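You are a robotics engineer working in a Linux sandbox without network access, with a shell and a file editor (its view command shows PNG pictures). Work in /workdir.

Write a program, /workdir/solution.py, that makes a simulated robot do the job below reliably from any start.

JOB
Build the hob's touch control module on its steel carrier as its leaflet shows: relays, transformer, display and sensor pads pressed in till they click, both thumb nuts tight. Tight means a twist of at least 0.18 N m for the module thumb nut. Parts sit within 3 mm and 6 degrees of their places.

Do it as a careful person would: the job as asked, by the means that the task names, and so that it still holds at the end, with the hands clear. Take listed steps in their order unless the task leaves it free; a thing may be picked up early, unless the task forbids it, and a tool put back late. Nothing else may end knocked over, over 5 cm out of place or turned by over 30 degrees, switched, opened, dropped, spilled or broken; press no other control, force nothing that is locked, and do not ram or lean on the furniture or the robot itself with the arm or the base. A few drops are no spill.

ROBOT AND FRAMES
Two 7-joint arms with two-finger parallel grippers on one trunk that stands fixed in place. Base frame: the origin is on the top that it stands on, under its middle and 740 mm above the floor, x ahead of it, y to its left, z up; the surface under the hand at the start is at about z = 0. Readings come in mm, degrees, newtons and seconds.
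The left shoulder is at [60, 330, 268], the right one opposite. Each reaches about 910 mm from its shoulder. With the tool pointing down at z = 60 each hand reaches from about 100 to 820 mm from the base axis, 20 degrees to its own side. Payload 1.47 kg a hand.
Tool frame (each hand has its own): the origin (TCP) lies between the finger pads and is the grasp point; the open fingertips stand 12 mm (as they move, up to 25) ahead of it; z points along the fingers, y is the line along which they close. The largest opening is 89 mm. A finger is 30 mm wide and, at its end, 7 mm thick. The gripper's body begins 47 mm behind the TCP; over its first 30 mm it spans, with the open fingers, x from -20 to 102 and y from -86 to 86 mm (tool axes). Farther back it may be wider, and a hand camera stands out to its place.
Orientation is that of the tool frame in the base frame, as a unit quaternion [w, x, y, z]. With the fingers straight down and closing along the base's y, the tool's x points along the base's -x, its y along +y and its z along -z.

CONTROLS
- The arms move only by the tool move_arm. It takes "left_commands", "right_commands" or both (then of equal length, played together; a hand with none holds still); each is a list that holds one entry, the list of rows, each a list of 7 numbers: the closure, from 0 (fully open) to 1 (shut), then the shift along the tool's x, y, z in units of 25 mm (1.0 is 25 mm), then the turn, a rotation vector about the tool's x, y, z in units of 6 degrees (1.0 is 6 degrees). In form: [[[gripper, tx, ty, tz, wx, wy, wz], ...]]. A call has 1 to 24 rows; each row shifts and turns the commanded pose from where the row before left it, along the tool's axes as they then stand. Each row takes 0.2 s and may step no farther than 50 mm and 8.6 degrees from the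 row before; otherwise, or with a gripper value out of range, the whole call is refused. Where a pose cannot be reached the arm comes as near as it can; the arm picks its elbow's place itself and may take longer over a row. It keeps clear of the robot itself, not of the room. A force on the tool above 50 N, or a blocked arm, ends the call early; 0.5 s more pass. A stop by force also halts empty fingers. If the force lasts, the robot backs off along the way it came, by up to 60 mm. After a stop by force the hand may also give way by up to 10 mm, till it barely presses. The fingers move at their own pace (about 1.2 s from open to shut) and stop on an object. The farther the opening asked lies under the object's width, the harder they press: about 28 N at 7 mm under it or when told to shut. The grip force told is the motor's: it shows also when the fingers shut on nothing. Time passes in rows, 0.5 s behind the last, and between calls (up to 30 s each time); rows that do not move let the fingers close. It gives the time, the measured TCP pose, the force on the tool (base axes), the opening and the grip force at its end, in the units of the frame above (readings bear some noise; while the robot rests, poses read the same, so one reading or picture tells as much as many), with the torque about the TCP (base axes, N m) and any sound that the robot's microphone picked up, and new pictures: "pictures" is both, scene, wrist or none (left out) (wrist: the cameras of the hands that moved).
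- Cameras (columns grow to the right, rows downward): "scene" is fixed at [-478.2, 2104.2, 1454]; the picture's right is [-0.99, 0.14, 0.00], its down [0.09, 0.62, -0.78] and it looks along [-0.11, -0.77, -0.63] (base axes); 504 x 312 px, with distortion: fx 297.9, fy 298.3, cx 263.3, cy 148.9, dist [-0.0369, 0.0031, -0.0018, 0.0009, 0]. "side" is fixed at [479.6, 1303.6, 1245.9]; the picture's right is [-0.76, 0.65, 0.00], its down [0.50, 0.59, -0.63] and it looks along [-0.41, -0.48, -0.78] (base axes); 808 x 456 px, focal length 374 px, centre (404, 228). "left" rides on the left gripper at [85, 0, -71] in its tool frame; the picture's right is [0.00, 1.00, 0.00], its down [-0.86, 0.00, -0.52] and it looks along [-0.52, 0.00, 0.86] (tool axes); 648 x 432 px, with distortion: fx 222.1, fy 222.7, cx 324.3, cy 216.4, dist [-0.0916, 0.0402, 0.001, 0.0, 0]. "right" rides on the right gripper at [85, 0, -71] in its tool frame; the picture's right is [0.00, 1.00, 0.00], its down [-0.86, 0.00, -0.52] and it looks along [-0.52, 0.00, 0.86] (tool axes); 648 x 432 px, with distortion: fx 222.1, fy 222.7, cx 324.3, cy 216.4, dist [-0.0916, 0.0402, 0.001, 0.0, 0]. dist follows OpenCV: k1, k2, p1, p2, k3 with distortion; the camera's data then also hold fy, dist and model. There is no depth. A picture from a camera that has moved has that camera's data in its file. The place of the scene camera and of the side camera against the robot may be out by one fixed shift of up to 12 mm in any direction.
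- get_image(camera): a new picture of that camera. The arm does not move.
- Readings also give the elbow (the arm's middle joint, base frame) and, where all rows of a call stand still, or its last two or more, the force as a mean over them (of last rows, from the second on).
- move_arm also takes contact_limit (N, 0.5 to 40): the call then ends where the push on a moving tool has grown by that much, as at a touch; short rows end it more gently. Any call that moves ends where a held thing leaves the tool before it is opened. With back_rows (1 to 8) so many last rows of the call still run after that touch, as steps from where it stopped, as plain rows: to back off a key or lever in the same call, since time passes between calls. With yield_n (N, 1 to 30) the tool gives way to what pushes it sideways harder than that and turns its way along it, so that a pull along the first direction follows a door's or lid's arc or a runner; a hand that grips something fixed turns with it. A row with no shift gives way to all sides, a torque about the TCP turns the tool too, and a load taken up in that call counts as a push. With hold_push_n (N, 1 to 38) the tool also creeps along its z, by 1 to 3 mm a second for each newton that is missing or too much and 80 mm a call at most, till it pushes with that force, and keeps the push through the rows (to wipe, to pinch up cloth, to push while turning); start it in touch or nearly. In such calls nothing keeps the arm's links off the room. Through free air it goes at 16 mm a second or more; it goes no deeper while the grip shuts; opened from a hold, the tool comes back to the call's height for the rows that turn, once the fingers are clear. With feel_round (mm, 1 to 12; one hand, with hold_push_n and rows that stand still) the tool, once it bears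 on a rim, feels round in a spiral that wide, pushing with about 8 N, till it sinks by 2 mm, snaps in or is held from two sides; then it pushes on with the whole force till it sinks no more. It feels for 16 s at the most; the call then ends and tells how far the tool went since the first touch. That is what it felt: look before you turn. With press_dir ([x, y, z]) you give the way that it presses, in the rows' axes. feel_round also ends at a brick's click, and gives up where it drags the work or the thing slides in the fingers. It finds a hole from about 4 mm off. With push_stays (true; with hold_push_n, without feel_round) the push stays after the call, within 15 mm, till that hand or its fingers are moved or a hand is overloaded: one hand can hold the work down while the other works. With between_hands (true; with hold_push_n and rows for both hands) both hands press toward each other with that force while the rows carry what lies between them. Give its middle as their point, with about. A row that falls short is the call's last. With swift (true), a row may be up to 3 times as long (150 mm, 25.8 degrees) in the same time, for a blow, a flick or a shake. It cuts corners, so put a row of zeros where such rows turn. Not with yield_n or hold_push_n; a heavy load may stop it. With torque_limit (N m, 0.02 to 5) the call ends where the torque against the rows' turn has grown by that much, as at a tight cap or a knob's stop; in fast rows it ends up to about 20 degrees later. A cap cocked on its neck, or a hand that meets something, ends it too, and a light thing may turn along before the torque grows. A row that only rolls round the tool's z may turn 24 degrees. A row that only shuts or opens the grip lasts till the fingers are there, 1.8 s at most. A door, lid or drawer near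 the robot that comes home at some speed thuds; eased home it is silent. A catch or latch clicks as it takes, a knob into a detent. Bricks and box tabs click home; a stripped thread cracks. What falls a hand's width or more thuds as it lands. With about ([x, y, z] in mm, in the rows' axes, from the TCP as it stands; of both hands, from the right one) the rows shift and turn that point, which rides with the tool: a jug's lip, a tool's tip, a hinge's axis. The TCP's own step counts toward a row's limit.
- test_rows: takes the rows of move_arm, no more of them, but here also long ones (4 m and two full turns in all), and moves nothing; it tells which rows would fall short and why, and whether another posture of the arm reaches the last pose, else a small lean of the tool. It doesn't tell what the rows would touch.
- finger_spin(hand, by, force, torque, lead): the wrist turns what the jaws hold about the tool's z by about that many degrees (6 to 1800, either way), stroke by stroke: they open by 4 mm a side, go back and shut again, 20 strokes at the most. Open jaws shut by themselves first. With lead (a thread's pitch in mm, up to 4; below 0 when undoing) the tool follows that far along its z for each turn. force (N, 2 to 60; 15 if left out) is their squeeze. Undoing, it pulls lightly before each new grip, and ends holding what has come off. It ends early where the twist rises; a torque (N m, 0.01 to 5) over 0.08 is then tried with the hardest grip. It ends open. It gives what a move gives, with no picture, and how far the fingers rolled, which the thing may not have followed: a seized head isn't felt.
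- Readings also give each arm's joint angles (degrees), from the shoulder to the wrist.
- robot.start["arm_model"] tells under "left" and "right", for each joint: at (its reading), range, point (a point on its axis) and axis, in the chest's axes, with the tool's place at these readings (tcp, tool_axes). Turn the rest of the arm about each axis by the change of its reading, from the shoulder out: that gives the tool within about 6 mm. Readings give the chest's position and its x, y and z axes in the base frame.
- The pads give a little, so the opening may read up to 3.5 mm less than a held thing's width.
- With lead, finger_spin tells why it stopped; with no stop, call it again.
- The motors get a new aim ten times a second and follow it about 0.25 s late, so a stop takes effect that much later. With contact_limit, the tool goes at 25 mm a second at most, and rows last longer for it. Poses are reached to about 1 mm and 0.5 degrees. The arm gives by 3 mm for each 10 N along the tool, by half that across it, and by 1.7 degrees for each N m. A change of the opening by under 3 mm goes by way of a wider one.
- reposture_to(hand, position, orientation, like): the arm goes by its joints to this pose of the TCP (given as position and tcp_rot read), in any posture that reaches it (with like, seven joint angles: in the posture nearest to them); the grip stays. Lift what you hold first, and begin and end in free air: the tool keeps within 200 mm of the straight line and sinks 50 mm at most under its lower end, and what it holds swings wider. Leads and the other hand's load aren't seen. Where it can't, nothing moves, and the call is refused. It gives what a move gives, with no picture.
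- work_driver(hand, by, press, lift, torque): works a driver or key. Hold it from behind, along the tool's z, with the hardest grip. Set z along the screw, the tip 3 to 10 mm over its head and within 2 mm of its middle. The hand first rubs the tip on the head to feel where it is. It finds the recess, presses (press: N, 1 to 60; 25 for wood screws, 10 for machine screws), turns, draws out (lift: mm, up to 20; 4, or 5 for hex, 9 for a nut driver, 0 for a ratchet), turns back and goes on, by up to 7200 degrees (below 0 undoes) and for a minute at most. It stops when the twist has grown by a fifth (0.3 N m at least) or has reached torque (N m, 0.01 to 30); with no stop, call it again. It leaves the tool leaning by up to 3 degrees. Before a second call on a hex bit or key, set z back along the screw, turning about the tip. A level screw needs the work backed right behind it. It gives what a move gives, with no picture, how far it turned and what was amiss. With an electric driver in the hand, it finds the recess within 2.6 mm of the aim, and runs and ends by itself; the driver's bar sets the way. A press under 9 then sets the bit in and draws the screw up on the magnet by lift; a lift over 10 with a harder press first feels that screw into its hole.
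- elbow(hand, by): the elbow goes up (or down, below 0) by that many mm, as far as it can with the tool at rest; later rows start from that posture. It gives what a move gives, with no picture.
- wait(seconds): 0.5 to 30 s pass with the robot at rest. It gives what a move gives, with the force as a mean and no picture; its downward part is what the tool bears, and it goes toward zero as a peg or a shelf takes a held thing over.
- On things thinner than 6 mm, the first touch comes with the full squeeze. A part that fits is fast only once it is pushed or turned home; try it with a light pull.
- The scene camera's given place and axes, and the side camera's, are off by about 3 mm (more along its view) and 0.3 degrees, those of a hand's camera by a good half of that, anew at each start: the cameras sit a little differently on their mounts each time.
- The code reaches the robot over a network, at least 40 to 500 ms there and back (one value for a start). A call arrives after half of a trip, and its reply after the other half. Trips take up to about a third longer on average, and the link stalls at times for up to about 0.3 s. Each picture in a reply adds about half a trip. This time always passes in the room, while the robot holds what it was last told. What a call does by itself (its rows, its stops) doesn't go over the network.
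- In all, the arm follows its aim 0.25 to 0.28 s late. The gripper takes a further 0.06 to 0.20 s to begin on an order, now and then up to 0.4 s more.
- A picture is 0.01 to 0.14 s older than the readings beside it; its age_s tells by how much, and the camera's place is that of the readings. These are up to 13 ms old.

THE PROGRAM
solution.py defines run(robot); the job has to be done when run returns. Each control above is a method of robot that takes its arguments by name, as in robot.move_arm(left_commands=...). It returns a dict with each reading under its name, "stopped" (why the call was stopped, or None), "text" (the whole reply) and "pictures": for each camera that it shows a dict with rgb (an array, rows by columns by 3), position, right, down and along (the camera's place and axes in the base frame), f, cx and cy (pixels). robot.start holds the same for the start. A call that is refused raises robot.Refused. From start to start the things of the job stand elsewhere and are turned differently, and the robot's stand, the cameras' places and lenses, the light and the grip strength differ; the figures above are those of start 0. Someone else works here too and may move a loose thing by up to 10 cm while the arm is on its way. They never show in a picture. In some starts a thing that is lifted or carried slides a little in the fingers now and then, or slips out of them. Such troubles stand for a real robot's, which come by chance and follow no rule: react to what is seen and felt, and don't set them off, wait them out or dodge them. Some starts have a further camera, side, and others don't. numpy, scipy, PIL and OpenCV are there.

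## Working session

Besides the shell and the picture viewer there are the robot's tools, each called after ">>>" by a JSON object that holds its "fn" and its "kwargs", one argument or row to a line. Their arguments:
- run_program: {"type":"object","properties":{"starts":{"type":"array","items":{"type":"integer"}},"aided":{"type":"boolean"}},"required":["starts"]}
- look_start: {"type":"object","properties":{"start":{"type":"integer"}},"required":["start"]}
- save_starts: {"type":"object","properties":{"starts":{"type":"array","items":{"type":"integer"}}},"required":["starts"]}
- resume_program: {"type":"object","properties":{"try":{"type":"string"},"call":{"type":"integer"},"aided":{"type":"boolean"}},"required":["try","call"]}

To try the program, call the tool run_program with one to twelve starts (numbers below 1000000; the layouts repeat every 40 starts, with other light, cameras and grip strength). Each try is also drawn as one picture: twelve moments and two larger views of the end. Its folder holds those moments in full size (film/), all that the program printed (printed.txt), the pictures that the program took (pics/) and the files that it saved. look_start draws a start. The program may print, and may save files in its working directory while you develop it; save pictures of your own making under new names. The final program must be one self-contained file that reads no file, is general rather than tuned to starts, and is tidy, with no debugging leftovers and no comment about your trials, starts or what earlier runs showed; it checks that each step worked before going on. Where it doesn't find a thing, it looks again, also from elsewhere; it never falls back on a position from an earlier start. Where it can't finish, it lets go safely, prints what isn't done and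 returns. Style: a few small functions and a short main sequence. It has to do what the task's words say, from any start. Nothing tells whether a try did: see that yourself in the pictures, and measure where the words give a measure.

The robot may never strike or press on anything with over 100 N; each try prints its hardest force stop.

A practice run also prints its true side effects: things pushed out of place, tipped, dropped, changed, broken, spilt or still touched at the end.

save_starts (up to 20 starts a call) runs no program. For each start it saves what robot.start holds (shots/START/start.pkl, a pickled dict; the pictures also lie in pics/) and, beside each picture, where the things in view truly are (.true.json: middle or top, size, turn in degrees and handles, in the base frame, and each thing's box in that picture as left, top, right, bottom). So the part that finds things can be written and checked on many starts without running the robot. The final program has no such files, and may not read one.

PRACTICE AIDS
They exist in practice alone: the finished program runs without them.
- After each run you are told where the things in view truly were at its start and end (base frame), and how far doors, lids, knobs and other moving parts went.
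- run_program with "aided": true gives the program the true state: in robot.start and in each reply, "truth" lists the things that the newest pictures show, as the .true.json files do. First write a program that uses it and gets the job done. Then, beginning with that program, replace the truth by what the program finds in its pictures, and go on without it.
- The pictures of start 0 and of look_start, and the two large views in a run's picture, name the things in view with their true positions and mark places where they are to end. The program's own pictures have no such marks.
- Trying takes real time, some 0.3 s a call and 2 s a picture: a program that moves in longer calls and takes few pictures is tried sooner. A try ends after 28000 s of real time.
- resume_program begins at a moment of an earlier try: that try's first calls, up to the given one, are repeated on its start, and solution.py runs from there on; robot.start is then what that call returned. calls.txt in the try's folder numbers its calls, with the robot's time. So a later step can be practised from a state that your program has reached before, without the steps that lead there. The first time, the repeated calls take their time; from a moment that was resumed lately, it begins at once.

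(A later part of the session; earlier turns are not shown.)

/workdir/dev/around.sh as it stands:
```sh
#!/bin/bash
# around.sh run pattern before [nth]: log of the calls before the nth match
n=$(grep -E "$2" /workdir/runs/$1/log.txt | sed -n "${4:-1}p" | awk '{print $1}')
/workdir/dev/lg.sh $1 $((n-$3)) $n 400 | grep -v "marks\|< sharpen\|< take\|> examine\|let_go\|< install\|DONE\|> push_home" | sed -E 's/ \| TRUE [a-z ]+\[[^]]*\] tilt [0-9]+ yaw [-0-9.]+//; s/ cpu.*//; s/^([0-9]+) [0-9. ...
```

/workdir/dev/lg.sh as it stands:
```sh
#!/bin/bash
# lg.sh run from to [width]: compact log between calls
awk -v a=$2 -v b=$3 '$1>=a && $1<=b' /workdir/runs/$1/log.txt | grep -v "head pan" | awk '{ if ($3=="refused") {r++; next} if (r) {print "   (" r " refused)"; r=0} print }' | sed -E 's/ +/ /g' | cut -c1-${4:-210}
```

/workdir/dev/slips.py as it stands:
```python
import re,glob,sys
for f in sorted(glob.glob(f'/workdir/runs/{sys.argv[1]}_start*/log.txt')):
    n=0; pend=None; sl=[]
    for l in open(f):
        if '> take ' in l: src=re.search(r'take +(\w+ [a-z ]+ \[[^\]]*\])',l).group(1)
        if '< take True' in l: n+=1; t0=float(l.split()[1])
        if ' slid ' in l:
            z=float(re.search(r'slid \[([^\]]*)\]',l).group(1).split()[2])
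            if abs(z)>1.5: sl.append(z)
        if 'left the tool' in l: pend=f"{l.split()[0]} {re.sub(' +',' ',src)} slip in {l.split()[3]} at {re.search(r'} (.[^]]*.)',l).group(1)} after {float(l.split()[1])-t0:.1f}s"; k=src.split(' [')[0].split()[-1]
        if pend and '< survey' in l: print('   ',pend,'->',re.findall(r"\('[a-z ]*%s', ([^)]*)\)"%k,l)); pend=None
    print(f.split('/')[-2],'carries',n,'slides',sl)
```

```bash
cd /workdir; cat /tmp/d1; python dev/slips.py 045 | cut -c1-190; grep -h END runs/045*/log.txt; for s in 4 11; do dev/around.sh 045_start$s "! install a thumb" 400 1 200 | awk '/> install +thumb/{n++} {a[n]=a[n] "\n" $0} END{print a[n]}' | tail -32; done
```

```text
11 241s 320 {'carry': 20, 'unlevel': 4, 'band': 4, 'legs': 128, 'takeTrue': 20, 'down': 5}
21 387s 263 {'carry': 18, 'unlevel': 1, 'legs': 88, 'takeTrue': 18, 'down': 3}
22 287s 245 {'carry': 18, 'unlevel': 1, 'legs': 92, 'takeTrue': 18, 'down': 3}
23 372s 241 {'carry': 19, 'legs': 90, 'takeTrue': 19, 'down': 4}
24 299s 203 {'carry': 17, 'legs': 78, 'takeTrue': 17, 'down': 2}
26 383s 268 {'carry': 20, 'legs': 93, 'takeTrue': 20, 'down': 5}
33 378s 347 {'carry': 17, 'unlevel': 1, 'band': 2, 'legs': 89, 'takeTrue': 17, 'down': 3} ('Trying again: there is no way to grip the sensor pad.', 6) ('LOST the sensor pad could not be fitted step 15', 1)
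34 163s 261 {'carry': 20, 'unlevel': 1, 'band': 2, 'legs': 96, 'takeTrue': 20, 'down': 5}
39 100s 233 {'carry': 18, 'band': 3, 'legs': 84, 'takeTrue': 18, 'down': 3}
9 89s 288 {'carry': 19, 'unlevel': 1, 'band': 1, 'legs': 115, 'takeTrue': 19, 'down': 4}
29 112s 301 {'carry': 20, 'unlevel': 2, 'band': 1, 'legs': 114, 'takeTrue': 20, 'down': 5}
0 106s 235 {'carry': 18, 'unlevel': 1, 'band': 1, 'legs': 89, 'takeTrue': 18, 'down': 3}
1 96s 219 {'carry': 17, 'legs': 82, 'takeTrue': 17, 'down': 2}
2 176s 305 {'carry': 22, 'band': 1, 'legs': 118, 'takeTrue': 22, 'down': 7}
3 110s 260 {'carry': 19, 'unlevel': 1, 'band': 2, 'legs': 93, 'takeTrue': 19, 'down': 4}
4 137s 326 {'carry': 21, 'unlevel': 4, 'band': 7, 'legs': 118, 'takeTrue': 21, 'down': 6}
5 105s 309 {'carry': 14, 'legs': 82, 'takeTrue': 14, 'down': 1} ('Trying again: there is no way to grip the sensor pad.', 6) ('LOST the sensor pad could not be fitted step 14', 1)
6 72s 181 {'carry': 15, 'legs': 64, 'takeTrue': 15}
8 98s 255 {'carry': 20, 'band': 1, 'legs': 90, 'takeTrue': 20, 'down': 5}
10 79s 241 {'carry': 17, 'unlevel': 1, 'legs': 93, 'takeTrue': 17, 'down': 2}
045_start10 carries 19 slides []
045_start11 carries 20 slides [-1.6]
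045_start12 carries 18 slides [3.5, -2.5]
045_start15 carries 20 slides []
    276 left relay [ 340.6 -137.2 19.5] slip in move_arm at [341.1, -137.9, 76.4] after 64.8s -> ['258, 134, 12', '187, -40, 12', '384, -296, 19', '338, -136, 20']
    488 right relay [187.6 -39.6 9.7] slip in reposture_to at [278.5, 33.0, 133.3] after 4.1s -> ['202, 0, 12']
045_start17 carries 22 slides []
045_start19 carries 20 slides []
    619 left relay [397.5 152.9 10. ] slip in reposture_to at [470.0, 147.7, 166.8] after 2.4s -> ['448, 162, 13', '408, -227, 25']
    1161 left thumb nut [ 155.3 -261.2 6.9] slip in reposture_to at [291.0, -222.4, 129.8] after 2.2s -> ['189, -249, 14', '402, 2, 16']
045_start20 carries 32 slides [2.2, 4.9]
    109 left power board [305.6 492.3 27.5] slip in move_arm at [305.8, 492.5, 77.8] after -3982.3s -> []
045_start29 carries 20 slides []
    877 left thumb nut [ 353.6 -194.6 7.3] slip in reposture_to at [528.1, -284.1, 713.3] after 1.9s -> ['355, -196, 13']
045_start4 carries 16 slides []
    442 left transformer [ 347.1 -182. 21.2] slip in reposture_to at [348.1, -179.4, 130.5] after 1.1s -> []
045_start6 carries 7 slides []
045_start7 carries 16 slides []
    473 right transformer [ 270.7 -183.6 21.6] slip in move_arm at [271.0, -183.8, 78.7] after 106.2s -> ['271, -182, 19']
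045_start9 carries 11 slides []
1202 2323.7  END real 3970 cpu 253
1194 2253.6  END real 3653 cpu 325
1269 3075.2  END real 4578 cpu 283
1247 2528.2  END real 4159 cpu 286
1312 2809.2  END real 4560 cpu 339
1262 2643.6  END real 4328 cpu 325
2216 4253.4  END real 6322 cpu 591
1264 2909.4  END real 4659 cpu 298
 973 1936.5  END real 3223 cpu 283
 800 1724.6  END real 3015 cpu 523
 927 2084.5  END real 3240 cpu 191
1014 2189.0  END real 3235 cpu 347

 921 1816.0 > install thumb nut [104. 0. 60. 0. 0.]
 932 1849.0 < examine thumb nut [ 354.2 -195.8 7.1] tilt 0 yaw -155.1 off 0.3
 932 1849.0 > take left thumb nut [ 354.2 -195.8 7.1] tilt 0 yaw -155.1 off 0.3 [ 0. 0. 30.6 180. 90. ] 26
 942 1875.4 fit take views [942] [ 354.5 -195.7 0.1 0. -155.1] moved [0.22, 0.17, 0.0] -0.0 share 0.84
 946 1880.9 fit take views [946] [ 354.6 -195.3 0.1 0.1 -155.1] moved [-0.1, 0.34, 0.0] -0.0 share 0.90
 956 1894.5 held thumb nut [ 179.6 -269.2 110.9] tilt 0 yaw -30.3 off 0.5 gap 25.0
 956 1894.5 slid [-0. -0. 0.] shares [0.83, 0.83, 0.23]
 956 1894.5 fit align views [956] [ 179.9 -164.8 57. 0. -90.1] moved [0.2, -0.04, 0.0] -0.0 share 0.82
 958 1897.2 held thumb nut [ 179.5 -268.8 87.2] tilt 0 yaw -30.3 off 0.6 gap 25.0
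 958 1897.2 slid [-0. -0. -0.] shares [0.86, 0.85, 0.27]
 958 1897.2 fit align views [956, 958] [ 180.1 -164.8 57. 0. -90.2] moved [0.21, 0.07, 0.0] -0.1 share 0.77
 962 1901.5 < line_up ([ 179.7 -268.8 90.8 179.7 59.7], 14.00, 90)
 963 1902.8 . move_arm left {'contact_limit': 3} [179.8, -268.8, 104.5] F [-0.5, -0.5, -0.5] T [0.03, 0.06, 0.05] gap 25.0 ["stopped in row 3 (left hand): the force on the tool changed by as much as w
 964 1920.8 . move_arm left {'hold_push_n': 6, 'feel_round': 4} [176.1, -267.2, 95.6] F [7.3, -1.5, 4.5] T [0.04, -0.06, 0.0] gap 24.2 ["left hand out of reach, approached as far as the arm can: row 4
 964 1920.8 < push_home True
 964 1920.8 > tighten left [104. 0. 60. 0. 0.] 90
 965 1922.2 . finger_spin left {'by': 90} [176.0, -267.2, 95.6] F [8.1, -1.5, 3.8] T [-0.03, -0.13, 0.04] gap 24.2 ['fingers rolled: 0.0', 'strokes: 0', 'stopped: the wrist has no room to roll']
 965 1922.2 < tighten False
 968 1926.0 ! install a thumb nut does not run down tight

1097 > install thumb nut [104. 0. 60. 0. 0.]
1110 < examine thumb nut [ 92.2 -139.7 7.1] tilt 0 yaw 160.4 off 0.4
1110 > stand_in_the_open thumb nut [ 92.2 -139.7 7.1] tilt 0 yaw 160.4 off 0.4
1110 > take left thumb nut [ 92.2 -139.7 7.1] tilt 0 yaw 160.4 off 0.4 [ -0. -0. 28.6 180. -180. ] 26
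1116 fit take views [1116] [ 92. -139.7 0.1 0. 160.4] moved [-0.2, -0.03, 0.0] 0.0 share 0.88
1123 fit take views [1123] [ 91.9 -139.9 0.2 0. 160.4] moved [-0.04, 0.06, 0.0] 0.0 share 0.91
1131 > set_down left [ 341.2 -271.6 37.6 180. 15. ]
1133 . move_arm left {'contact_limit': 2} [341.5, -271.9, 37.7] F [0.8, 0.6, -0.9] T [0.01, -0.02, -0.01] gap 25.1 ["stopped in row 5 (left hand): the force on the tool changed by as much as was asked
1137 < set_down thumb nut [ 340.9 -272.1 16.4] tilt 0 yaw -165.1 off 0.1
1137 < stand_in_the_open thumb nut [ 340.9 -272.1 16.4] tilt 0 yaw -165.1 off 0.1
1150 < examine thumb nut [ 341.6 -272.1 16.5] tilt 0 yaw -102.4 off 0.6
1150 > take right thumb nut [ 341.6 -272.1 16.5] tilt 0 yaw -102.4 off 0.6 [ 0. 0. 30.6 180. 60. ] 26
1159 fit take views [1159] [ 341.6 -272.1 9.5 0. -102.4] moved [0.04, 0.04, 0.0] -0.0 share 0.86
1166 fit take views [1166] [ 341.7 -271.6 9.4 0.1 -102.4] moved [-0.09, 0.21, 0.0] -0.0 share 0.93
1178 held thumb nut [194.7 188.5 110.8] tilt 0 yaw -11.1 off 0.6 gap 24.2
1178 slid [-0. 0. 0.2] shares [0.8, 0.8, 0.29]
1178 fit align views [1178] [ 94.4 156.4 57. 0. 17.5] moved [-1.69, 1.58, 0.0] -1.5 share 0.58
1180 held thumb nut [193.9 187.1 87.6] tilt 0 yaw -12.6 off 0.1 gap 24.2
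1180 slid [-0. 0. -0.1] shares [0.78, 0.79, 0.23]
1180 fit align views [1178, 1180] [ 94.3 156.5 57. 0. 17.3] moved [-0.09, 0.02, 0.0] -0.2 share 0.62
1180 < line_up ([193.6 187.3 90.4 179.9 47.3], 14.00, 90)
1181 . move_arm right {'contact_limit': 3} [194.0, 187.5, 104.4] F [-0.5, -0.9, 0.8] T [-0.04, -0.02, -0.01] gap 24.2 ["stopped in row 4 (right hand): the force on the tool changed by as much as was a
1182 . move_arm right {'hold_push_n': 6, 'feel_round': 4} [190.1, 189.9, 99.4] F [0.2, 0.4, 0.2] T [0.02, 0.04, 0.04] gap 24.2 ['the right tool went since the first touch: [-3.9, 2.2, -5.0]', 'stopped
1183 . move_arm right {'contact_limit': 5} [190.1, 190.0, 99.4] F [0.0, 0.0, 1.6] T [0.01, 0.01, -0.02] gap 24.2 ["stopped in row 2 (right hand): the force on the tool changed by as much as was asked
1184 . move_arm right {'contact_limit': 8} [190.4, 190.4, 99.4] F [-0.5, -0.2, 0.6] T [-0.01, 0.04, 0.01] gap 24.2 ["stopped in row 3 (right hand): the force on the tool changed by as much as was aske
1185 . move_arm right {'contact_limit': 12} [190.6, 191.6, 99.2] F [0.3, -0.3, -0.4] T [-0.02, 0.03, 0.01] gap 24.2 ["stopped in row 4 (right hand): the force on the tool changed by as much as was ask
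1185 < push_home True
1185 > tighten right [104. 0. 60. 0. 0.] 90
1188 . finger_spin right {'by': 90} [193.1, 187.8, 98.4] F [-0.5, 0.6, -0.2] T [-0.02, -0.01, 0.01] gap 0.1 ['fingers rolled: 0.0', 'strokes: 0', 'stopped: the jaws are shut, and hold nothing']
1188 < tighten False
1191 ! install a thumb nut does not run down tight
```

```bash
cd /workdir; grep -E "fit align|=== DONE|< line_up|let_go (thumb|touch)" runs/045_start11/log.txt | tail -16 | sed -E 's/ +/ /g' | cut -c1-190; dev/lg.sh 045_start4 958 966 700 | grep "^96[45]"; cat dev/ld.py
```

```text
 822 1437.9 fit align views [815, 819, 822] [ 95.9 152.1 24. 0. 17.5] moved [0.12, -0.1, 0.0] 0.0 share 0.77
 858 1499.6 let_go touch board [239.4 34.6 7.5] tilt 0 yaw 30.7 | TRUE green touch board [239.0, 34.0, 5.0] tilt 0 yaw 30.0 off 0.7
 898 1557.1 < line_up ([ 96.5 152.4 78.6 179.9 -162.6], 17.00, 0) cpu 0.4
 911 1571.7 let_go touch board [ 96.2 152.4 62.5] tilt 0 yaw 17.5 | TRUE green touch board [96.0, 152.0, 62.0] tilt 0 yaw 18.0 off 0.5
 911 1571.7 === DONE 9 touch board real 2662 cpu 264
 998 1726.9 let_go thumb nut [402. 154. 6.7] tilt 0 yaw 150.1 | TRUE module thumb nut [402.0, 154.0, 7.0] tilt 0 yaw 39.0 off 0.0
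1039 1791.1 fit align views [1039] [ 96.2 154.8 57. 0. 18.9] moved [-0.01, 2.48, 0.0] 1.2 share 0.60
1041 1793.7 fit align views [1039, 1041] [ 96.1 154.9 57. 0. 19. ] moved [-0.12, 0.1, 0.0] 0.1 share 0.57
1043 1795.9 < line_up ([ -2.2 120.9 89.6 180. 169.2], 14.00, 90) cpu 4.7
1096 2075.9 let_go thumb nut [ -1.5 120.5 68.2] tilt 0 yaw 36.2 | TRUE module thumb nut [-2.0, 121.0, 67.0] tilt 0 yaw 12.0 off 0.7
1096 2075.9 === DONE 10 thumb nut real 3318 cpu 302
1137 2145.9 let_go thumb nut [ 340.9 -272.1 16.4] tilt 0 yaw -165.1 | TRUE module thumb nut [341.0, -272.0, 16.0] tilt 0 yaw -106.0 off 0.1
1178 2213.3 fit align views [1178] [ 94.4 156.4 57. 0. 17.5] moved [-1.69, 1.58, 0.0] -1.5 share 0.58
1180 2216.0 fit align views [1178, 1180] [ 94.3 156.5 57. 0. 17.3] moved [-0.09, 0.02, 0.0] -0.2 share 0.62
1180 2216.0 < line_up ([193.6 187.3 90.4 179.9 47.3], 14.00, 90) cpu 2.3
1191 2248.1 let_go thumb nut [191.8 189.2 75.1] tilt 4 yaw -12.5 | TRUE module thumb nut [178.0, 201.0, 67.0] tilt 0 yaw -111.0 off 18.1
from x import *
from PIL import Image
KINDS={k.name:k for k in list(globals().values()) if isinstance(k,Kind)}
class Run:
    def __init__(s,name):
        s.dir=glob.glob(f'/workdir/runs/*{name}')[-1]; s.meta={}
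        with open(s.dir+'/views.pk','rb') as f:
            while True:
                try: d=pickle.load(f)
                except Exception: break
                s.meta[d['id']]=d
        s.files=sorted(f for f in glob.glob(s.dir+'/pics/*.png') if 'left' in f or 'right' in f)
        s.files=[f for f in s.files if not os.path.basename(f).startswith('000')]
        s.files.sort(key=lambda f:int(os.path.basename(f).split('_')[0]))
        s.file=dict(zip([i for i in s.meta if i>0],s.files))
        s.mount={d['hand']:d['mount'] for d in s.meta.values()}
    def __call__(s,i):
        d=s.meta[i]; v=View.__new__(View); v.__dict__.update(d); v.mount=s.mount[d['hand']]
        assert d['hand'] in s.file[i]
        v.image=np.array(Image.open(s.file[i]))[...,:3].astype(np.float32); return v
    def between(s,a,b): return [s(i) for i in s.meta if a<=i<=b and i>0]
def held(v): return Thing(KINDS[v.held[0]],v.tool@v.held[1])
def true(v,name): return [(t['centre'],t['tilt'],t['yaw']) for t in v.truth if name in t['name']]
```

```bash
cd /workdir; for s in 10 12 17 19 20; do echo "== $s"; awk '/> install +sensor/{p=1} p' runs/045_start$s/log.txt | grep -E "< examine|< line_up|push_home|\. move_arm|fit align|let_go|held " | sed -E 's/ +/ /g; s/\["stopped.*//; s/ cpu.*//; s/T \[[^]]*\]//' | cut -c1-175 | grep -B12 -m2 "push_home False" | grep -v "> push_home"; done
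```

```text
== 10
 923 1891.7 < push_home True
 926 1895.2 let_go sensor pad [269. 194.8 66.8] tilt 0 yaw -172.0 | TRUE sensor pad [269.0, 195.0, 68.0] tilt 0 yaw -26.0 off 0.2
 939 1918.0 < examine sensor pad [421.5 90.1 6.9] tilt 0 yaw 159.5 | TRUE sensor pad [421.0, 90.0, 8.0] tilt 0 yaw 35.0 off 0.5
 959 1945.2 held sensor pad [241.4 173.5 105. ] tilt 0 yaw -96.6 | TRUE sensor pad [242.0, 173.0, 106.0] tilt 3 yaw 139.0 off 0.7 gap 15.4
 959 1945.2 fit align views [959] [ 214.3 151.8 57. 0. -141.8] moved [0.34, 0.34, 0.0] -0.0 share 0.88
 961 1947.8 held sensor pad [241.5 173.4 82.1] tilt 0 yaw -96.6 | TRUE sensor pad [242.0, 174.0, 83.0] tilt 3 yaw 139.0 off 0.7 gap 15.4
 961 1947.8 fit align views [959, 961] [ 214.3 151.6 57. 0. -141.8] moved [0.03, -0.21, 0.0] 0.0 share 0.84
 965 1951.8 < line_up ([242.4 173.6 88.7 179.8 23.8], 7.00, 0)
 966 1953.1 . move_arm right {'contact_limit': 3} [243.5, 173.7, 94.7] F [-0.8, 0.5, -0.5]  gap 15.4 
 967 1954.5 . move_arm right {'hold_push_n': 6} [243.5, 174.1, 94.6] F [-1.2, -2.4, 5.4]  gap 15.4 []
 968 1955.9 . move_arm right {'hold_push_n': 9} [243.3, 174.7, 94.4] F [-0.6, -2.2, 9.9]  gap 15.4 []
 968 1955.9 < push_home False
--
1060 2099.0 < push_home True
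1064 2103.6 let_go sensor pad [241.5 173.1 67.4] tilt 0 yaw 172.9 | TRUE sensor pad [242.0, 173.0, 68.0] tilt 0 yaw 48.0 off 0.5
1076 2127.8 < examine sensor pad [ 431. -185. 16.5] tilt 0 yaw 80.4 | TRUE sensor pad [431.0, -185.0, 17.0] tilt 0 yaw -8.0 off 0.0
1098 2160.7 held sensor pad [159.6 108.4 105.4] tilt 0 yaw -112.1 | TRUE sensor pad [159.0, 108.0, 106.0] tilt 0 yaw 159.0 off 0.7 gap 15.7
1098 2160.7 fit align views [1098] [ 214.4 151.5 57. 0. -141.8] moved [0.17, 0.12, 0.0] -0.0 share 0.92
1100 2163.3 held sensor pad [158.8 108.1 82.2] tilt 0 yaw -112.0 | TRUE sensor pad [159.0, 108.0, 83.0] tilt 0 yaw 159.0 off 0.2 gap 15.7
1100 2163.3 fit align views [1098, 1100] [ 214.3 151.4 57. 0. -141.7] moved [-0.1, -0.08, 0.0] 0.0 share 0.89
1104 2167.4 < line_up ([160.1 108.9 87.9 179.9 38.4], 7.00, 0)
1105 2168.6 . move_arm right {'contact_limit': 3} [161.2, 109.8, 94.0] F [-0.8, -0.5, 0.0]  gap 15.7 
1106 2170.0 . move_arm right {'hold_push_n': 6} [161.3, 110.2, 93.9] F [-1.0, -0.1, 5.2]  gap 15.7 []
1107 2171.3 . move_arm right {'hold_push_n': 9} [161.5, 110.4, 94.0] F [-0.2, -1.7, 8.2]  gap 15.7 []
1107 2171.3 < push_home False
== 12
 869 2253.6 < examine sensor pad [ 338. -308. 7.1] tilt 0 yaw -125.5 | TRUE sensor pad [338.0, -308.0, 8.0] tilt 0 yaw -39.0 off 0.0
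 894 2296.9 held sensor pad [280. 205.3 104.4] tilt 0 yaw -120.5 | TRUE sensor pad [280.0, 202.0, 105.0] tilt 0 yaw -33.0 off 3.3 gap 15.7
 894 2296.9 fit align views [894] [278.9 133.4 57. 0. -90.3] moved [-0.25, -2.02, 0.0] 0.0 share 0.40
 896 2300.6 held sensor pad [278.6 202.8 82.2] tilt 0 yaw -120.5 | TRUE sensor pad [279.0, 200.0, 83.0] tilt 0 yaw -33.0 off 2.9 gap 15.7
 896 2300.6 fit align views [894, 896] [278.9 133.9 57. 0. -90.6] moved [0.05, 0.5, 0.0] -0.3 share 0.44
 900 2306.6 < line_up ([279.7 201.1 88.6 179.8 -90.6], 7.00, 0)
 901 2308.3 . move_arm right {'contact_limit': 3} [279.5, 200.7, 94.9] F [0.2, 0.3, 1.1]  gap 15.7 
 902 2310.1 . move_arm right {'hold_push_n': 6} [279.8, 201.2, 94.8] F [-1.6, -3.7, 7.4]  gap 15.7 []
 903 2311.9 . move_arm right {'hold_push_n': 9} [279.7, 201.7, 94.6] F [-0.5, -1.3, 8.4]  gap 15.7 []
 903 2311.9 < push_home False
 915 2332.8 . move_arm right {'contact_limit': 2} [337.8, -307.2, 27.7] F [-0.3, 0.6, 1.3]  gap 15.7 
 919 2339.1 let_go sensor pad [ 338.1 -304.4 6.6] tilt 0 yaw -125.4 | TRUE sensor pad [338.0, -308.0, 8.0] tilt 0 yaw -38.0 off 3.6
 967 2454.7 < examine sensor pad [ 337.9 -307.4 7.4] tilt 0 yaw -125.6 | TRUE sensor pad [338.0, -308.0, 8.0] tilt 0 yaw -38.0 off 0.6
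 996 2511.2 held sensor pad [279.3 204.1 103.9] tilt 0 yaw -120.6 | TRUE sensor pad [279.0, 204.0, 105.0] tilt 1 yaw -32.0 off 0.3 gap 15.8
 996 2511.2 fit align views [996] [278.4 133.7 57. 0. -90.5] moved [-0.13, -0.2, 0.0] -0.1 share 0.78
 998 2514.9 held sensor pad [279.1 204.2 81.8] tilt 0 yaw -120.6 | TRUE sensor pad [279.0, 204.0, 83.0] tilt 1 yaw -32.0 off 0.3 gap 15.8
 998 2514.9 fit align views [996, 998] [278.3 133.7 57. 0. -90.6] moved [-0.06, -0.06, 0.0] -0.0 share 0.73
1001 2519.6 < line_up ([278.9 203.6 89.5 180. -90.8], 7.00, 0)
1002 2521.3 . move_arm left {'contact_limit': 3} [278.1, 203.3, 95.3] F [-1.1, -0.7, -0.2]  gap 15.8 
1003 2523.0 . move_arm left {'hold_push_n': 6} [278.6, 203.1, 95.2] F [-2.1, 1.6, 5.3]  gap 15.8 []
1004 2524.8 . move_arm left {'hold_push_n': 9} [279.3, 202.6, 95.2] F [-0.3, 0.2, 7.4]  gap 15.7 []
1004 2524.8 < push_home False
== 17
1137 2503.4 < push_home True
1140 2507.2 let_go sensor pad [356.5 22.6 66.7] tilt 0 yaw 141.0 | TRUE sensor pad [357.0, 23.0, 68.0] tilt 0 yaw -129.0 off 0.7
1152 2532.9 < examine sensor pad [198. 22.5 6.9] tilt 0 yaw -4.8 | TRUE sensor pad [198.0, 22.0, 8.0] tilt 0 yaw 29.0 off 0.5
1172 2567.2 held sensor pad [362.2 57.5 105.3] tilt 0 yaw 126.0 | TRUE sensor pad [362.0, 56.0, 107.0] tilt 2 yaw 161.0 off 1.5 gap 16.2
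1172 2567.2 fit align views [1172] [367.3 91.7 57. 0. 81. ] moved [-0.14, -0.29, 0.0] -0.1 share 0.82
1174 2570.1 held sensor pad [361.9 57.2 82.4] tilt 0 yaw 126.0 | TRUE sensor pad [361.0, 56.0, 84.0] tilt 2 yaw 161.0 off 1.5 gap 16.2
1174 2570.1 fit align views [1172, 1174] [367.1 89.7 57. 0. 81. ] moved [-0.25, -1.97, 0.0] 0.0 share 0.62
1178 2574.8 < line_up ([ 361.4 54.6 87.7 179.6 -114. ], 7.00, 0)
1179 2576.2 . move_arm left {'contact_limit': 3} [361.4, 54.6, 92.8] F [-0.8, 0.3, 0.6]  gap 16.2 
1180 2577.7 . move_arm left {'hold_push_n': 6} [362.1, 53.8, 93.0] F [-1.5, 3.4, 5.5]  gap 16.2 []
1181 2579.2 . move_arm left {'hold_push_n': 9} [362.5, 53.4, 92.8] F [-0.5, 0.2, 7.4]  gap 16.2 []
1181 2579.2 < push_home False
== 19
1034 2255.1 . move_arm left {'contact_limit': 2} [383.9, -155.3, 35.7] F [0.9, 0.1, -0.1]  gap 15.7 
1038 2260.0 let_go sensor pad [ 383.7 -172.9 18. ] tilt 10 yaw -0.3 | TRUE sensor pad [384.0, -171.0, 17.0] tilt 0 yaw 167.0 off 1.9
1053 2287.0 < examine sensor pad [ 384. -170.9 16.3] tilt 0 yaw 154.3 | TRUE sensor pad [384.0, -171.0, 17.0] tilt 0 yaw 167.0 off 0.1
1072 2316.8 held sensor pad [362.8 155.5 105.1] tilt 0 yaw 108.0 | TRUE sensor pad [363.0, 156.0, 106.0] tilt 0 yaw 120.0 off 0.5 gap 15.5
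1072 2316.8 fit align views [1072] [ 328.8 154.1 57. 0. -177.3] moved [1.39, 0.2, 0.0] -0.1 share 0.62
1074 2319.7 held sensor pad [362.1 155.8 81.4] tilt 0 yaw 108.0 | TRUE sensor pad [362.0, 156.0, 82.0] tilt 0 yaw 120.0 off 0.2 gap 15.5
1074 2319.7 fit align views [1072, 1074] [ 328.4 154. 57. 0. -177.3] moved [-0.42, -0.05, 0.0] -0.0 share 0.64
1078 2324.2 < line_up ([363.6 155.7 88.5 179.8 17.5], 7.00, 0)
1079 2325.6 . move_arm left {'contact_limit': 3} [364.2, 156.9, 94.5] F [0.2, 0.7, 1.6]  gap 15.5 
1080 2327.2 . move_arm left {'hold_push_n': 6} [364.6, 156.7, 94.4] F [-2.2, 1.5, 7.5]  gap 15.5 []
1081 2328.6 . move_arm left {'hold_push_n': 9} [364.9, 156.2, 94.5] F [-2.9, 1.6, 9.5]  gap 15.5 []
1081 2328.6 < push_home False
== 20
1470 2940.2 < push_home True
1473 2943.8 let_go sensor pad [278.7 194.4 66.6] tilt 0 yaw -122.6 | TRUE sensor pad [279.0, 194.0, 68.0] tilt 0 yaw -26.0 off 0.5
1485 2965.9 < examine sensor pad [381.5 84.2 6.8] tilt 0 yaw 20.2 | TRUE sensor pad [382.0, 84.0, 8.0] tilt 0 yaw 163.0 off 0.5
1506 3001.2 held sensor pad [277.8 159.6 104.8] tilt 0 yaw 27.7 | TRUE sensor pad [278.0, 163.0, 105.0] tilt 0 yaw 169.0 off 3.4 gap 15.8
1506 3001.2 fit align views [1506] [274.4 123.5 57. 0. -92. ] moved [-1.31, -0.47, 0.0] 0.5 share 0.42
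1508 3003.9 held sensor pad [276.3 158.5 82.1] tilt 0 yaw 28.1 | TRUE sensor pad [277.0, 162.0, 83.0] tilt 0 yaw 170.0 off 3.5 gap 15.8
1508 3003.9 fit align views [1506, 1508] [274.2 124.3 57. 0. -92. ] moved [-0.21, 0.85, 0.0] 0.0 share 0.35
1512 3008.0 < line_up ([276.2 161.7 88.8 179.8 88. ], 7.00, 0)
1513 3009.2 . move_arm right {'contact_limit': 3} [276.5, 162.7, 94.9] F [-0.5, 0.7, 0.7]  gap 15.8 
1514 3010.6 . move_arm right {'hold_push_n': 6} [276.7, 163.0, 94.8] F [-0.5, -0.4, 4.6]  gap 15.8 []
1515 3012.0 . move_arm right {'hold_push_n': 9} [277.2, 164.0, 94.3] F [-1.2, -0.8, 7.3]  gap 15.8 []
1515 3012.0 < push_home False
--
1664 3276.4 . move_arm right {'contact_limit': 2} [298.3, -223.8, 32.8] F [-0.4, -1.0, 0.2]  gap 15.7 
1668 3281.2 let_go sensor pad [ 302.6 -240.4 13.4] tilt 10 yaw 15.1 | TRUE sensor pad [303.0, -240.0, 17.0] tilt 0 yaw 167.0 off 0.6
1685 3312.7 < examine sensor pad [ 302.6 -239.7 15.9] tilt 0 yaw -54.4 | TRUE sensor pad [303.0, -240.0, 17.0] tilt 0 yaw 167.0 off 0.5
1706 3342.9 held sensor pad [277.5 158.3 104.4] tilt 0 yaw 42.5 | TRUE sensor pad [277.0, 158.0, 105.0] tilt 0 yaw -97.0 off 0.6 gap 15.8
1706 3342.9 fit align views [1706] [275.9 124. 57. 0. -92.5] moved [0.21, 0.21, 0.0] -0.1 share 0.77
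1708 3345.5 held sensor pad [276.6 158.8 81.1] tilt 0 yaw 42.5 | TRUE sensor pad [276.0, 159.0, 82.0] tilt 0 yaw -97.0 off 0.6 gap 15.8
1708 3345.5 fit align views [1706, 1708] [275.9 123.9 57. 0. -92.5] moved [0.0, -0.08, 0.0] -0.0 share 0.73
1709 3346.8 < line_up ([ 277.2 157.8 88. 179.7 -107.2], 7.00, 0)
1710 3348.1 . move_arm left {'contact_limit': 3} [278.4, 157.1, 94.1] F [-0.5, 0.5, 1.6]  gap 15.8 
1711 3349.5 . move_arm left {'hold_push_n': 6} [278.5, 157.0, 94.1] F [0.8, 1.5, 5.2]  gap 15.8 []
1712 3350.9 . move_arm left {'hold_push_n': 9} [278.6, 156.6, 94.0] F [-1.1, 2.6, 8.9]  gap 15.8 []
1712 3350.9 < push_home False
```

```bash
cd /workdir; wc -l src/*.py; cat src/i_build.py
```

```text
   89 src/a_geometry.py
  129 src/b_hand.py
  264 src/c_arm.py
  218 src/d_view.py
  132 src/e_kinds.py
  178 src/f_find.py
  194 src/g_cell.py
  213 src/h_grip.py
  158 src/i_build.py
 1575 total
# ---------------------------------------------------------------- building the module

STEPS = [(POWER_BOARD, 0, 24), *((RELAY, x, 27) for x in RELAY_PLACES), (TRANSFORMER, 60, 27),
         *((SPACER, x, 27) for x in STUDS), (TOUCH_BOARD, 0, 57), *((NUT, x, 60) for x in STUDS),
         (DISPLAY, 18, 61), *((PAD, x, 60) for x in PAD_PLACES)]
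TWIST = .25


def fetch(cell, kind, seat):
    """Gets a part of that kind into a hand, upright. Gives the arm."""
    part = cell.find_board(kind) if kind in BOARDS else cell.find_part(kind)
    for _ in range(6):
        for hold in kind.holds:
            if (kind in BOARDS or tilt_of(part.pose) < UPRIGHT) and (arm := take_for_seat(cell, part, seat, hold)):
                return arm
        if not (moved := stand_in_the_open(cell, part)):
            raise Trouble(f"there is no way to grip the {kind.name}")
        part = cell.find_board(kind) if kind in BOARDS else cell.examine(moved.middle)
        if not part or part.kind is not kind:
            raise Trouble(f"the {kind.name} did not stay where it was laid")
    raise Trouble(f"the {kind.name} will not stand upright")


def check_hold(arm, view):
    """Follows the part where it has slid along the fingers, and makes sure that it is still held."""
    kind, slack = arm.held.kind, (2, 0, 2, 0, 2, 0) if arm.held.kind in BOARDS else (0, 0, 3, 0, 0, 0)
    fits = [fit([view], raised(view.tool @ arm.held.pose, -slide), kind.outlines, slack, axes=view.tool[:3, :3])
            for slide in (0, 3, 6)]
    frame, share = max(fits, key=lambda result: result[1])
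    arm.held.pose = inv(view.tool) @ frame
    if share < .3 or arm.gap < 5:
        raise Trouble(f"the {kind.name} is no longer held as it was")


def line_up(cell, arm, seat):
    """Brings the held part to just above whatever takes it in.

    Gives the tool's pose at the seat, the height of that rim, and how far the hand can roll there.
    """
    kind = arm.held.kind
    options = seat_poses(cell, arm, arm.held, seat, inv(arm.held.pose), round(arm.gap))
    tools = next((tools for _, tools in options if arm.approach(*tools)), None)
    if tools is None:
        raise Trouble(f"the seat of the {kind.name} is out of reach")
    tool, stroke = tools[0], round(angle_between(tools[0][:3, 0], tools[-1][:3, 0]))
    rim = -Relief(cell.module, 2).clearance(apply(cell.origin @ seat, skin(kind.corners * (1, 1, 0), 3)))
    seat, views = inv(cell.origin) @ tool @ arm.held.pose, []
    for height in (rim + 30, rim + 7):
        if not arm.move(raised(tool, height), 25, contact_limit=8):
            raise Trouble(f"something stands in the way of the {kind.name}")
        views.append(arm.look())
        check_hold(arm, views[-1])
        if kind not in BOARDS and not cell.align(views, [Thing(kind, view.tool @ arm.held.pose) for view in views]):
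            raise Trouble("the module is not where it was")
        tool = cell.origin @ seat @ inv(arm.held.pose)
    arm.settle(raised(tool, rim + 4))
    return tool, rim, stroke


def thread(arm, tool, rim):
    """Tries a board lightly on its studs, each time set a little differently, till it slides onto them."""
    for along, across, turn in sorted(product((0, -1, 1), (0, -1, 1), (0, -1, 1, -2, 2)), key=norm)[:23]:
        trial = raised(tool @ arm.held.pose @ flat(1.3 * along, 1.2 * across, 0, .45 * turn) @ inv(arm.held.pose), rim + 3)
        arm.move(trial, 6)
        arm.settle(trial)
        arm.lower(8, 1.5)
        for height in (rim + 3, rim - 1):
            if rim - 4 < arm.pose[2, 3] - tool[2, 3] < height:
                arm.press(2)
        if arm.pose[2, 3] - tool[2, 3] < rim - 4:
            return
    arm.move(raised(tool, rim + 3), 6)


def push_home(arm, tool, rim):
    """Lowers the part into its seat, feels for the way in where it sticks, and presses it till it clicks or bears."""
    def short():
        return arm.pose[2, 3] - tool[2, 3]

    kind, arm.clicked = arm.held.kind, False
    if kind in BOARDS:
        thread(arm, tool, rim)
    arm.lower(short() + 2, 3)
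    if short() > rim - 1.5 and kind is not PAD and not arm.clicked:
        arm.press(10 if kind in CLICKING else 6, feel_round=4)
    if kind in CLICKING:
        for force in (6, 9, 12, 16, 22):
            if not arm.clicked and (short() < 2 or force < 12):
                arm.press(force)
        return arm.clicked
    for limit in (5, 8, 12):
        if short() > (7.5 if kind is NUT else .5) and short() < rim - 1.5:
            arm.lower(short() + 2, limit)
    return short() < (9 if kind is NUT else 4) and arm.gap > kind.widths[0] - 6


def tighten(cell, arm, seat, stroke):
    """Spins the nut, stroke by stroke, till it is tight. Tells whether it is, and has run down its thread before."""
    start = raised(arm.pose, (cell.origin @ seat @ grip_pose(NUT, 0, 0, 0, 3))[2, 3] - arm.pose[2, 3])
    for turned in range(0, 4000, stroke):
        arm.grip = 1 - (NUT.widths[0] + OPENING) / WIDEST
        if not arm.heed(cell.robot.finger_spin(hand=arm.name, by=stroke, force=15, torque=TWIST, lead=1), None):
            return "torque asked for" in cell.reply["stopped"] and turned > 1400
        arm.move(start)
    return False


def install(cell, kind, seat):
    if kind in BOARDS and not cell.align(cell.look_round(cell.module[0].middle)):
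        raise Trouble("the module is not where it was")
    arm = fetch(cell, kind, seat)
    arm.setbacks += 1
    tool, rim, stroke = line_up(cell, arm, seat)
    if not push_home(arm, tool, rim):
        raise Trouble(f"the {kind.name} did not go in")
    fast = kind is not NUT or tighten(cell, arm, seat, stroke)
    let_go(arm)
    if not fast:
        raise Lost("a thumb nut does not run down tight")
    cell.fitted.append((kind, seat))
    arm.setbacks = arm.other.setbacks = 0


def clear_hands(cell):
    """Lays what a hand still holds back where it was taken, and raises the hands."""
    for arm in cell.arms:
        if arm.held and arm.gap < 5:
            arm.held = None
        if not arm.held and not arm.parked:
            arm.jaws(arm.gap + 4)
        arm.lift()
        if arm.held and arm.approach(arm.source):
            set_down(cell, arm, arm.source)


def install_with_care(cell, kind, seat):
    for cell.retries in range(6):
        try:
            clear_hands(cell)
            if cell.retries or RACK not in cell.plates:
                cell.survey()
            return install(cell, kind, seat)
        except (Trouble, cell.robot.Refused) as trouble:
            print(f"Trying again: {trouble}.")
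    raise Lost(f"the {kind.name} could not be fitted")


def run(robot):
    cell = Cell(robot)
    try:
        for kind, x, z in STEPS:
            install_with_care(cell, kind, flat(x, 0, z))
    except Lost as reason:
        print(f"Giving up: {reason}. Not fitted:", ", ".join(kind.name for kind, _, _ in STEPS[len(cell.fitted) - 1:]))
    with suppress(Trouble, robot.Refused):
        clear_hands(cell)
        for arm in cell.arms:
            arm.park(arm.rest)
```

```bash
cd /workdir; cat src/g_cell.py
```

```text
# ---------------------------------------------------------------- looking around

def viewpoint(point, yaw, lean, height, slant):
    """The tool's pose at that height from which the camera sees the point at that angle from the vertical."""
    turn = pointing_down(yaw, lean)
    eye = turn @ CAMERA[:3, 3]
    back = (height + eye[2] - point[2]) * np.tan(np.radians(slant))
    return pose((*(point - spin((0, 0, yaw)) @ (back, 0, 0) - eye)[:2], height), turn)


def angle_between(a, b):
    return np.degrees(np.arccos(np.clip(a @ b / norm(a) / norm(b), -1, 1)))


class Cell:
    """The robot and what it knows of its table."""

    def __init__(self, robot):
        self.robot, self.reply = robot, robot.start
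        self.arms = [Arm(self, name) for name in ("left", "right")]
        self.room = measure_room([arm.view() for arm in self.arms])
        self.fixtures = [Thing(OVERHANG, pose()), Thing(FOOT, pose()), *(Thing(COLUMN, pose(arm.chain.base)) for arm in self.arms)]
        self.origin, self.fitted, self.plates, self.parts = pose(), [(CARRIER, pose())], {}, []
        self.leans, self.chance, self.untouched, self.retries = cycle((20, 30, 12)), np.random.default_rng(0), None, 0

    @property
    def module(self):
        return [Thing(kind, self.origin @ seat) for kind, seat in self.fitted]

    @property
    def deck(self):
        """The kind and the seat of the module's uppermost plate."""
        return [(kind, seat) for kind, seat in self.fitted if kind in (CARRIER, *BOARDS)][-1]

    @property
    def furniture(self):
        """The big things that loose parts are not expected on."""
        return [*self.fixtures, *self.module, *(plate for plate in self.plates.values() if plate.kind is not MAT)]

    def relief(self, margin, without=None):
        things = *self.fixtures, *self.module, *self.plates.values(), *self.parts
        return Relief([thing for thing in things if thing is not without and thing.kind is not OVERHANG], margin)

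    def neighbours(self, part):
        return [other for other in self.parts if other is not part and norm(other.middle - part.middle) < 80]

    def forget(self, thing):
        self.parts = [part for part in self.parts if part is not thing]
        self.plates.pop(thing.kind, None)

    def align(self, views, held=(), **options):
        """Corrects the module's place from its uppermost plate. Tells whether that was where it was expected."""
        kind, seat = self.deck
        upper = [thing for thing in self.module if thing.pose[2, 3] > seat[2, 3] + 1]
        frame, share = fit(views, self.origin @ seat, kind.outlines, (3, 3, 0, 0, 0, 1.5), WIDE_SEARCH,
                           blockers=[*upper, *held, *self.plates.values()], **options)
        if share > .35:
            self.origin = frame @ inv(seat)
        return share > .35

    def viewpoints(self, point, yaws, styles, arms=None):
        """Feasible ways to look at a point, as (cost, arm, tool). A style is lean, height and slant."""
        relief, hand, options = self.relief(14), hand_points(WIDEST, 15), []
        for (rank, style), yaw in product(enumerate(styles), yaws):
            tool = viewpoint(point, yaw, *style)
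            rise = max(0, 20 - relief.clearance(apply(tool, hand)))
            tool = viewpoint(point, yaw, style[0], style[1] + rise, style[2])
            eye = apply(tool, CAMERA[:3, 3])
            if (rise < 70 and self.room.clearance(apply(tool, hand)).min() > 15
                    and all(hidden(eye, thing.pose, thing.solids[-1:], drum(30, 0, point), 0).mean() < .3 for thing in self.fixtures)):
                options += [(arm.cost(WIDEST, tool) + rank + rise / 40, arm, tool) for arm in arms or self.arms]
        return [option for option in options if option[0] < np.inf]

    def look_from(self, options, count, views=(), point=None):
        """Adds views from the cheapest of the options; with a point, from all round it."""
        def drawback(option):
            cost, arm, tool = option
            way = None if point is None else (apply(tool, CAMERA[:3, 3]) - point)[:2]
            crowding = 0 if point is None else sum(
                max(angle - 130, 115 - angle) / 22 for angle in (angle_between(way, (view.eye - point)[:2]) for view in views))
            return cost + crowding + 1.5 * arm.parked

        views, options, count = list(views), list(options), count + len(views)
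        while options and len(views) < count:
            _, arm, tool = options.pop(np.argmin([drawback(option) for option in options]))
            if arm.gap < WIDEST - 5:
                arm.jaws(WIDEST)
            if arm.travel(above(tool, WIDEST), tool):
                if arm.move(tool):
                    views.append(arm.look())
                arm.lift()
        return views

    def look_round(self, point, styles=((-10, 140, 35), (10, 160, 20)), arms=None, views=()):
        return self.look_from(self.viewpoints(point, ALL_ROUND, styles, arms), 3, views, point)

    def overlook(self):
        """Views of the whole table from above, each time from elsewhere."""
        views, style = [], (next(self.leans), 215, 10)
        for row, y in enumerate(np.linspace(430, self.room.wall + 170, int((260 - self.room.wall) / 220) + 2)):
            for x in (self.room.front - 140, 160 if abs(y) < 190 else 230)[::(-1) ** row]:
                options = self.viewpoints(np.array((x, y, 0)), range(0, 360, 45), [style], [self.arms[int(y < -20)]])
                views = self.look_from(options, 1, views)
        return views

    def survey(self):
        """Finds everything on the table."""
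        low, high, (deck, seat) = (-50, self.room.wall), (self.room.front, 700), self.deck
        views = self.overlook()

        def plate(kind, *levels):
            if found := find_plate(views, kind, levels, low, high):
                return found
            raise Trouble(f"the {kind.name} is not to be seen")

        self.origin = plate(deck, seat[2, 3]).pose @ inv(seat)
        for arm in self.arms[::-1]:
            if not arm.mount.any() and not self.align(self.look_round(self.module[0].middle, arms=[arm]), calibrate=True):
                arm.mount[:] = 0
                raise Trouble("the carrier is not where it was seen")
        self.plates |= {board: plate(board, RACK_TOP, 0, MAT_TOP, CARRIER_TOP, 50) for board in BOARDS if board not in dict(self.fitted)}
        if mat := find_plate(views, MAT, [0], low, high):
            self.plates[MAT] = mat
        if RACK not in self.plates:
            first, second = (self.plates[board].pose for board in BOARDS)
            self.plates[RACK] = Thing(RACK, flat(*(first + second)[:2, 3] / 2, 0, yaw_of(first)))
        self.parts = [guesses[0][1] for guesses in find_parts(views, self.room, low, (high[0], 480), self.furniture, .75)]
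        if self.untouched is None:
            self.untouched = [part.middle for part in self.parts]

    def examine(self, point):
        """Looks closely at what is there and at its neighbours. Gives the part nearest to the point, if any."""
        point, views = np.r_[point[:2], 12], []
        for _ in range(2):
            views = self.look_round(point, [(-10, 62, 35), (0, 110, 20), (-20, 80, 55), (-10, 150, 42)], views=views)
            if not views:
                return None
            found = find_parts(views, self.room, point - 70, point + 70, self.furniture, .8)
            found.sort(key=lambda guesses: norm(guesses[0][1].middle - point))
            near = [guesses[0][1] for guesses in found if norm(guesses[0][1].middle - point) < 55]
            self.parts = near + [part for part in self.parts if norm(part.middle - point) > 45
                                 and all(norm(part.middle - other.middle) > 15 for other in near)]
            if not near or norm(near[0].middle - point) > 25 or not near[0].kind.widths:
                return None
            self.parts[0], share, lead = sharpen(views, found[0], near[1:])
            if share > .55 and lead > .08:
                break
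        self.parts[0] = self.which_way_up(self.parts[0], views)
        return self.parts[0]

    def which_way_up(self, part, views):
        """The twin of the part that bears its mark. Takes further views of faces that may hold it."""
        twins = [part.turned(twin) for twin in part.kind.twins]
        for twin in twins * bool(part.kind.mark):
            face = twin.pose[:3, :3] @ twin.kind.mark[0]
            if max(marked(views, other) or 0 for other in twins) < 1 and abs(face[2]) < .6 and all(
                    facing(twin, view.eye) < .7 for view in views):
                yaws = np.degrees(np.arctan2(-face[1], -face[0])) + np.array([0, -20, 20])
                views += self.look_from(self.viewpoints(twin.middle, yaws, [(-20, 55, 55), (-10, 62, 42)]), 1)
        return max(twins, key=lambda twin: belief(views, twin) + .08 * twin.pose[2, 2])

    def find_part(self, kind):
        """A loose part of that kind, seen from close by; by choice one that has been moved already, else an upright one.

        Where none was made out, it looks at other things too.
        """
        for doubt in (0, 0, 1, 2):
            places = [(int(part.kind is not kind) + int(part.kind.colour not in (kind.colour, is_not_blue)),
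                       any(norm(part.middle - place) < 15 for place in self.untouched),
                       tilt_of(part.pose) % 180 > 5, part.middle) for part in self.parts]
            for unlikeness, *_, place in sorted(places, key=lambda place: place[:3]):
                part = self.examine(place) if unlikeness <= doubt else None
                if part and part.kind is kind:
                    return part
                if not part and not unlikeness and not doubt:
                    break
            self.survey()
        raise Lost(f"no {kind.name} is to be found")

    def find_board(self, kind):
        """A board, seen from close by. One that has been dropped need not lie level."""
        board = self.plates[kind]
        views = self.look_round(board.middle)
        level, share = fit(views, board.pose, kind.outlines, (3, 3, 0, 0, 0, 1.5), WIDE_SEARCH)
        guesses = [level]
        if views and share < .6:
            planes = np.vstack([tangents(view, opened(view.where(kind.colour), 3), view.clear, board.middle, 170) for view in views])
            guesses += [guess.turned(twin).pose for _, guess, _ in between_planes(kind, planes)
                        if tilt_of(guess.pose) < 60 for twin in kind.twins]
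        fits = [(level, share + .06), *(fit(views, guess, kind.outlines, 3, WIDE_SEARCH) for guess in guesses)]
        board.pose, share = max(fits, key=lambda result: result[1])
        if share < .38:
            raise Trouble(f"the {kind.name} is not where it was seen")
        return board
```

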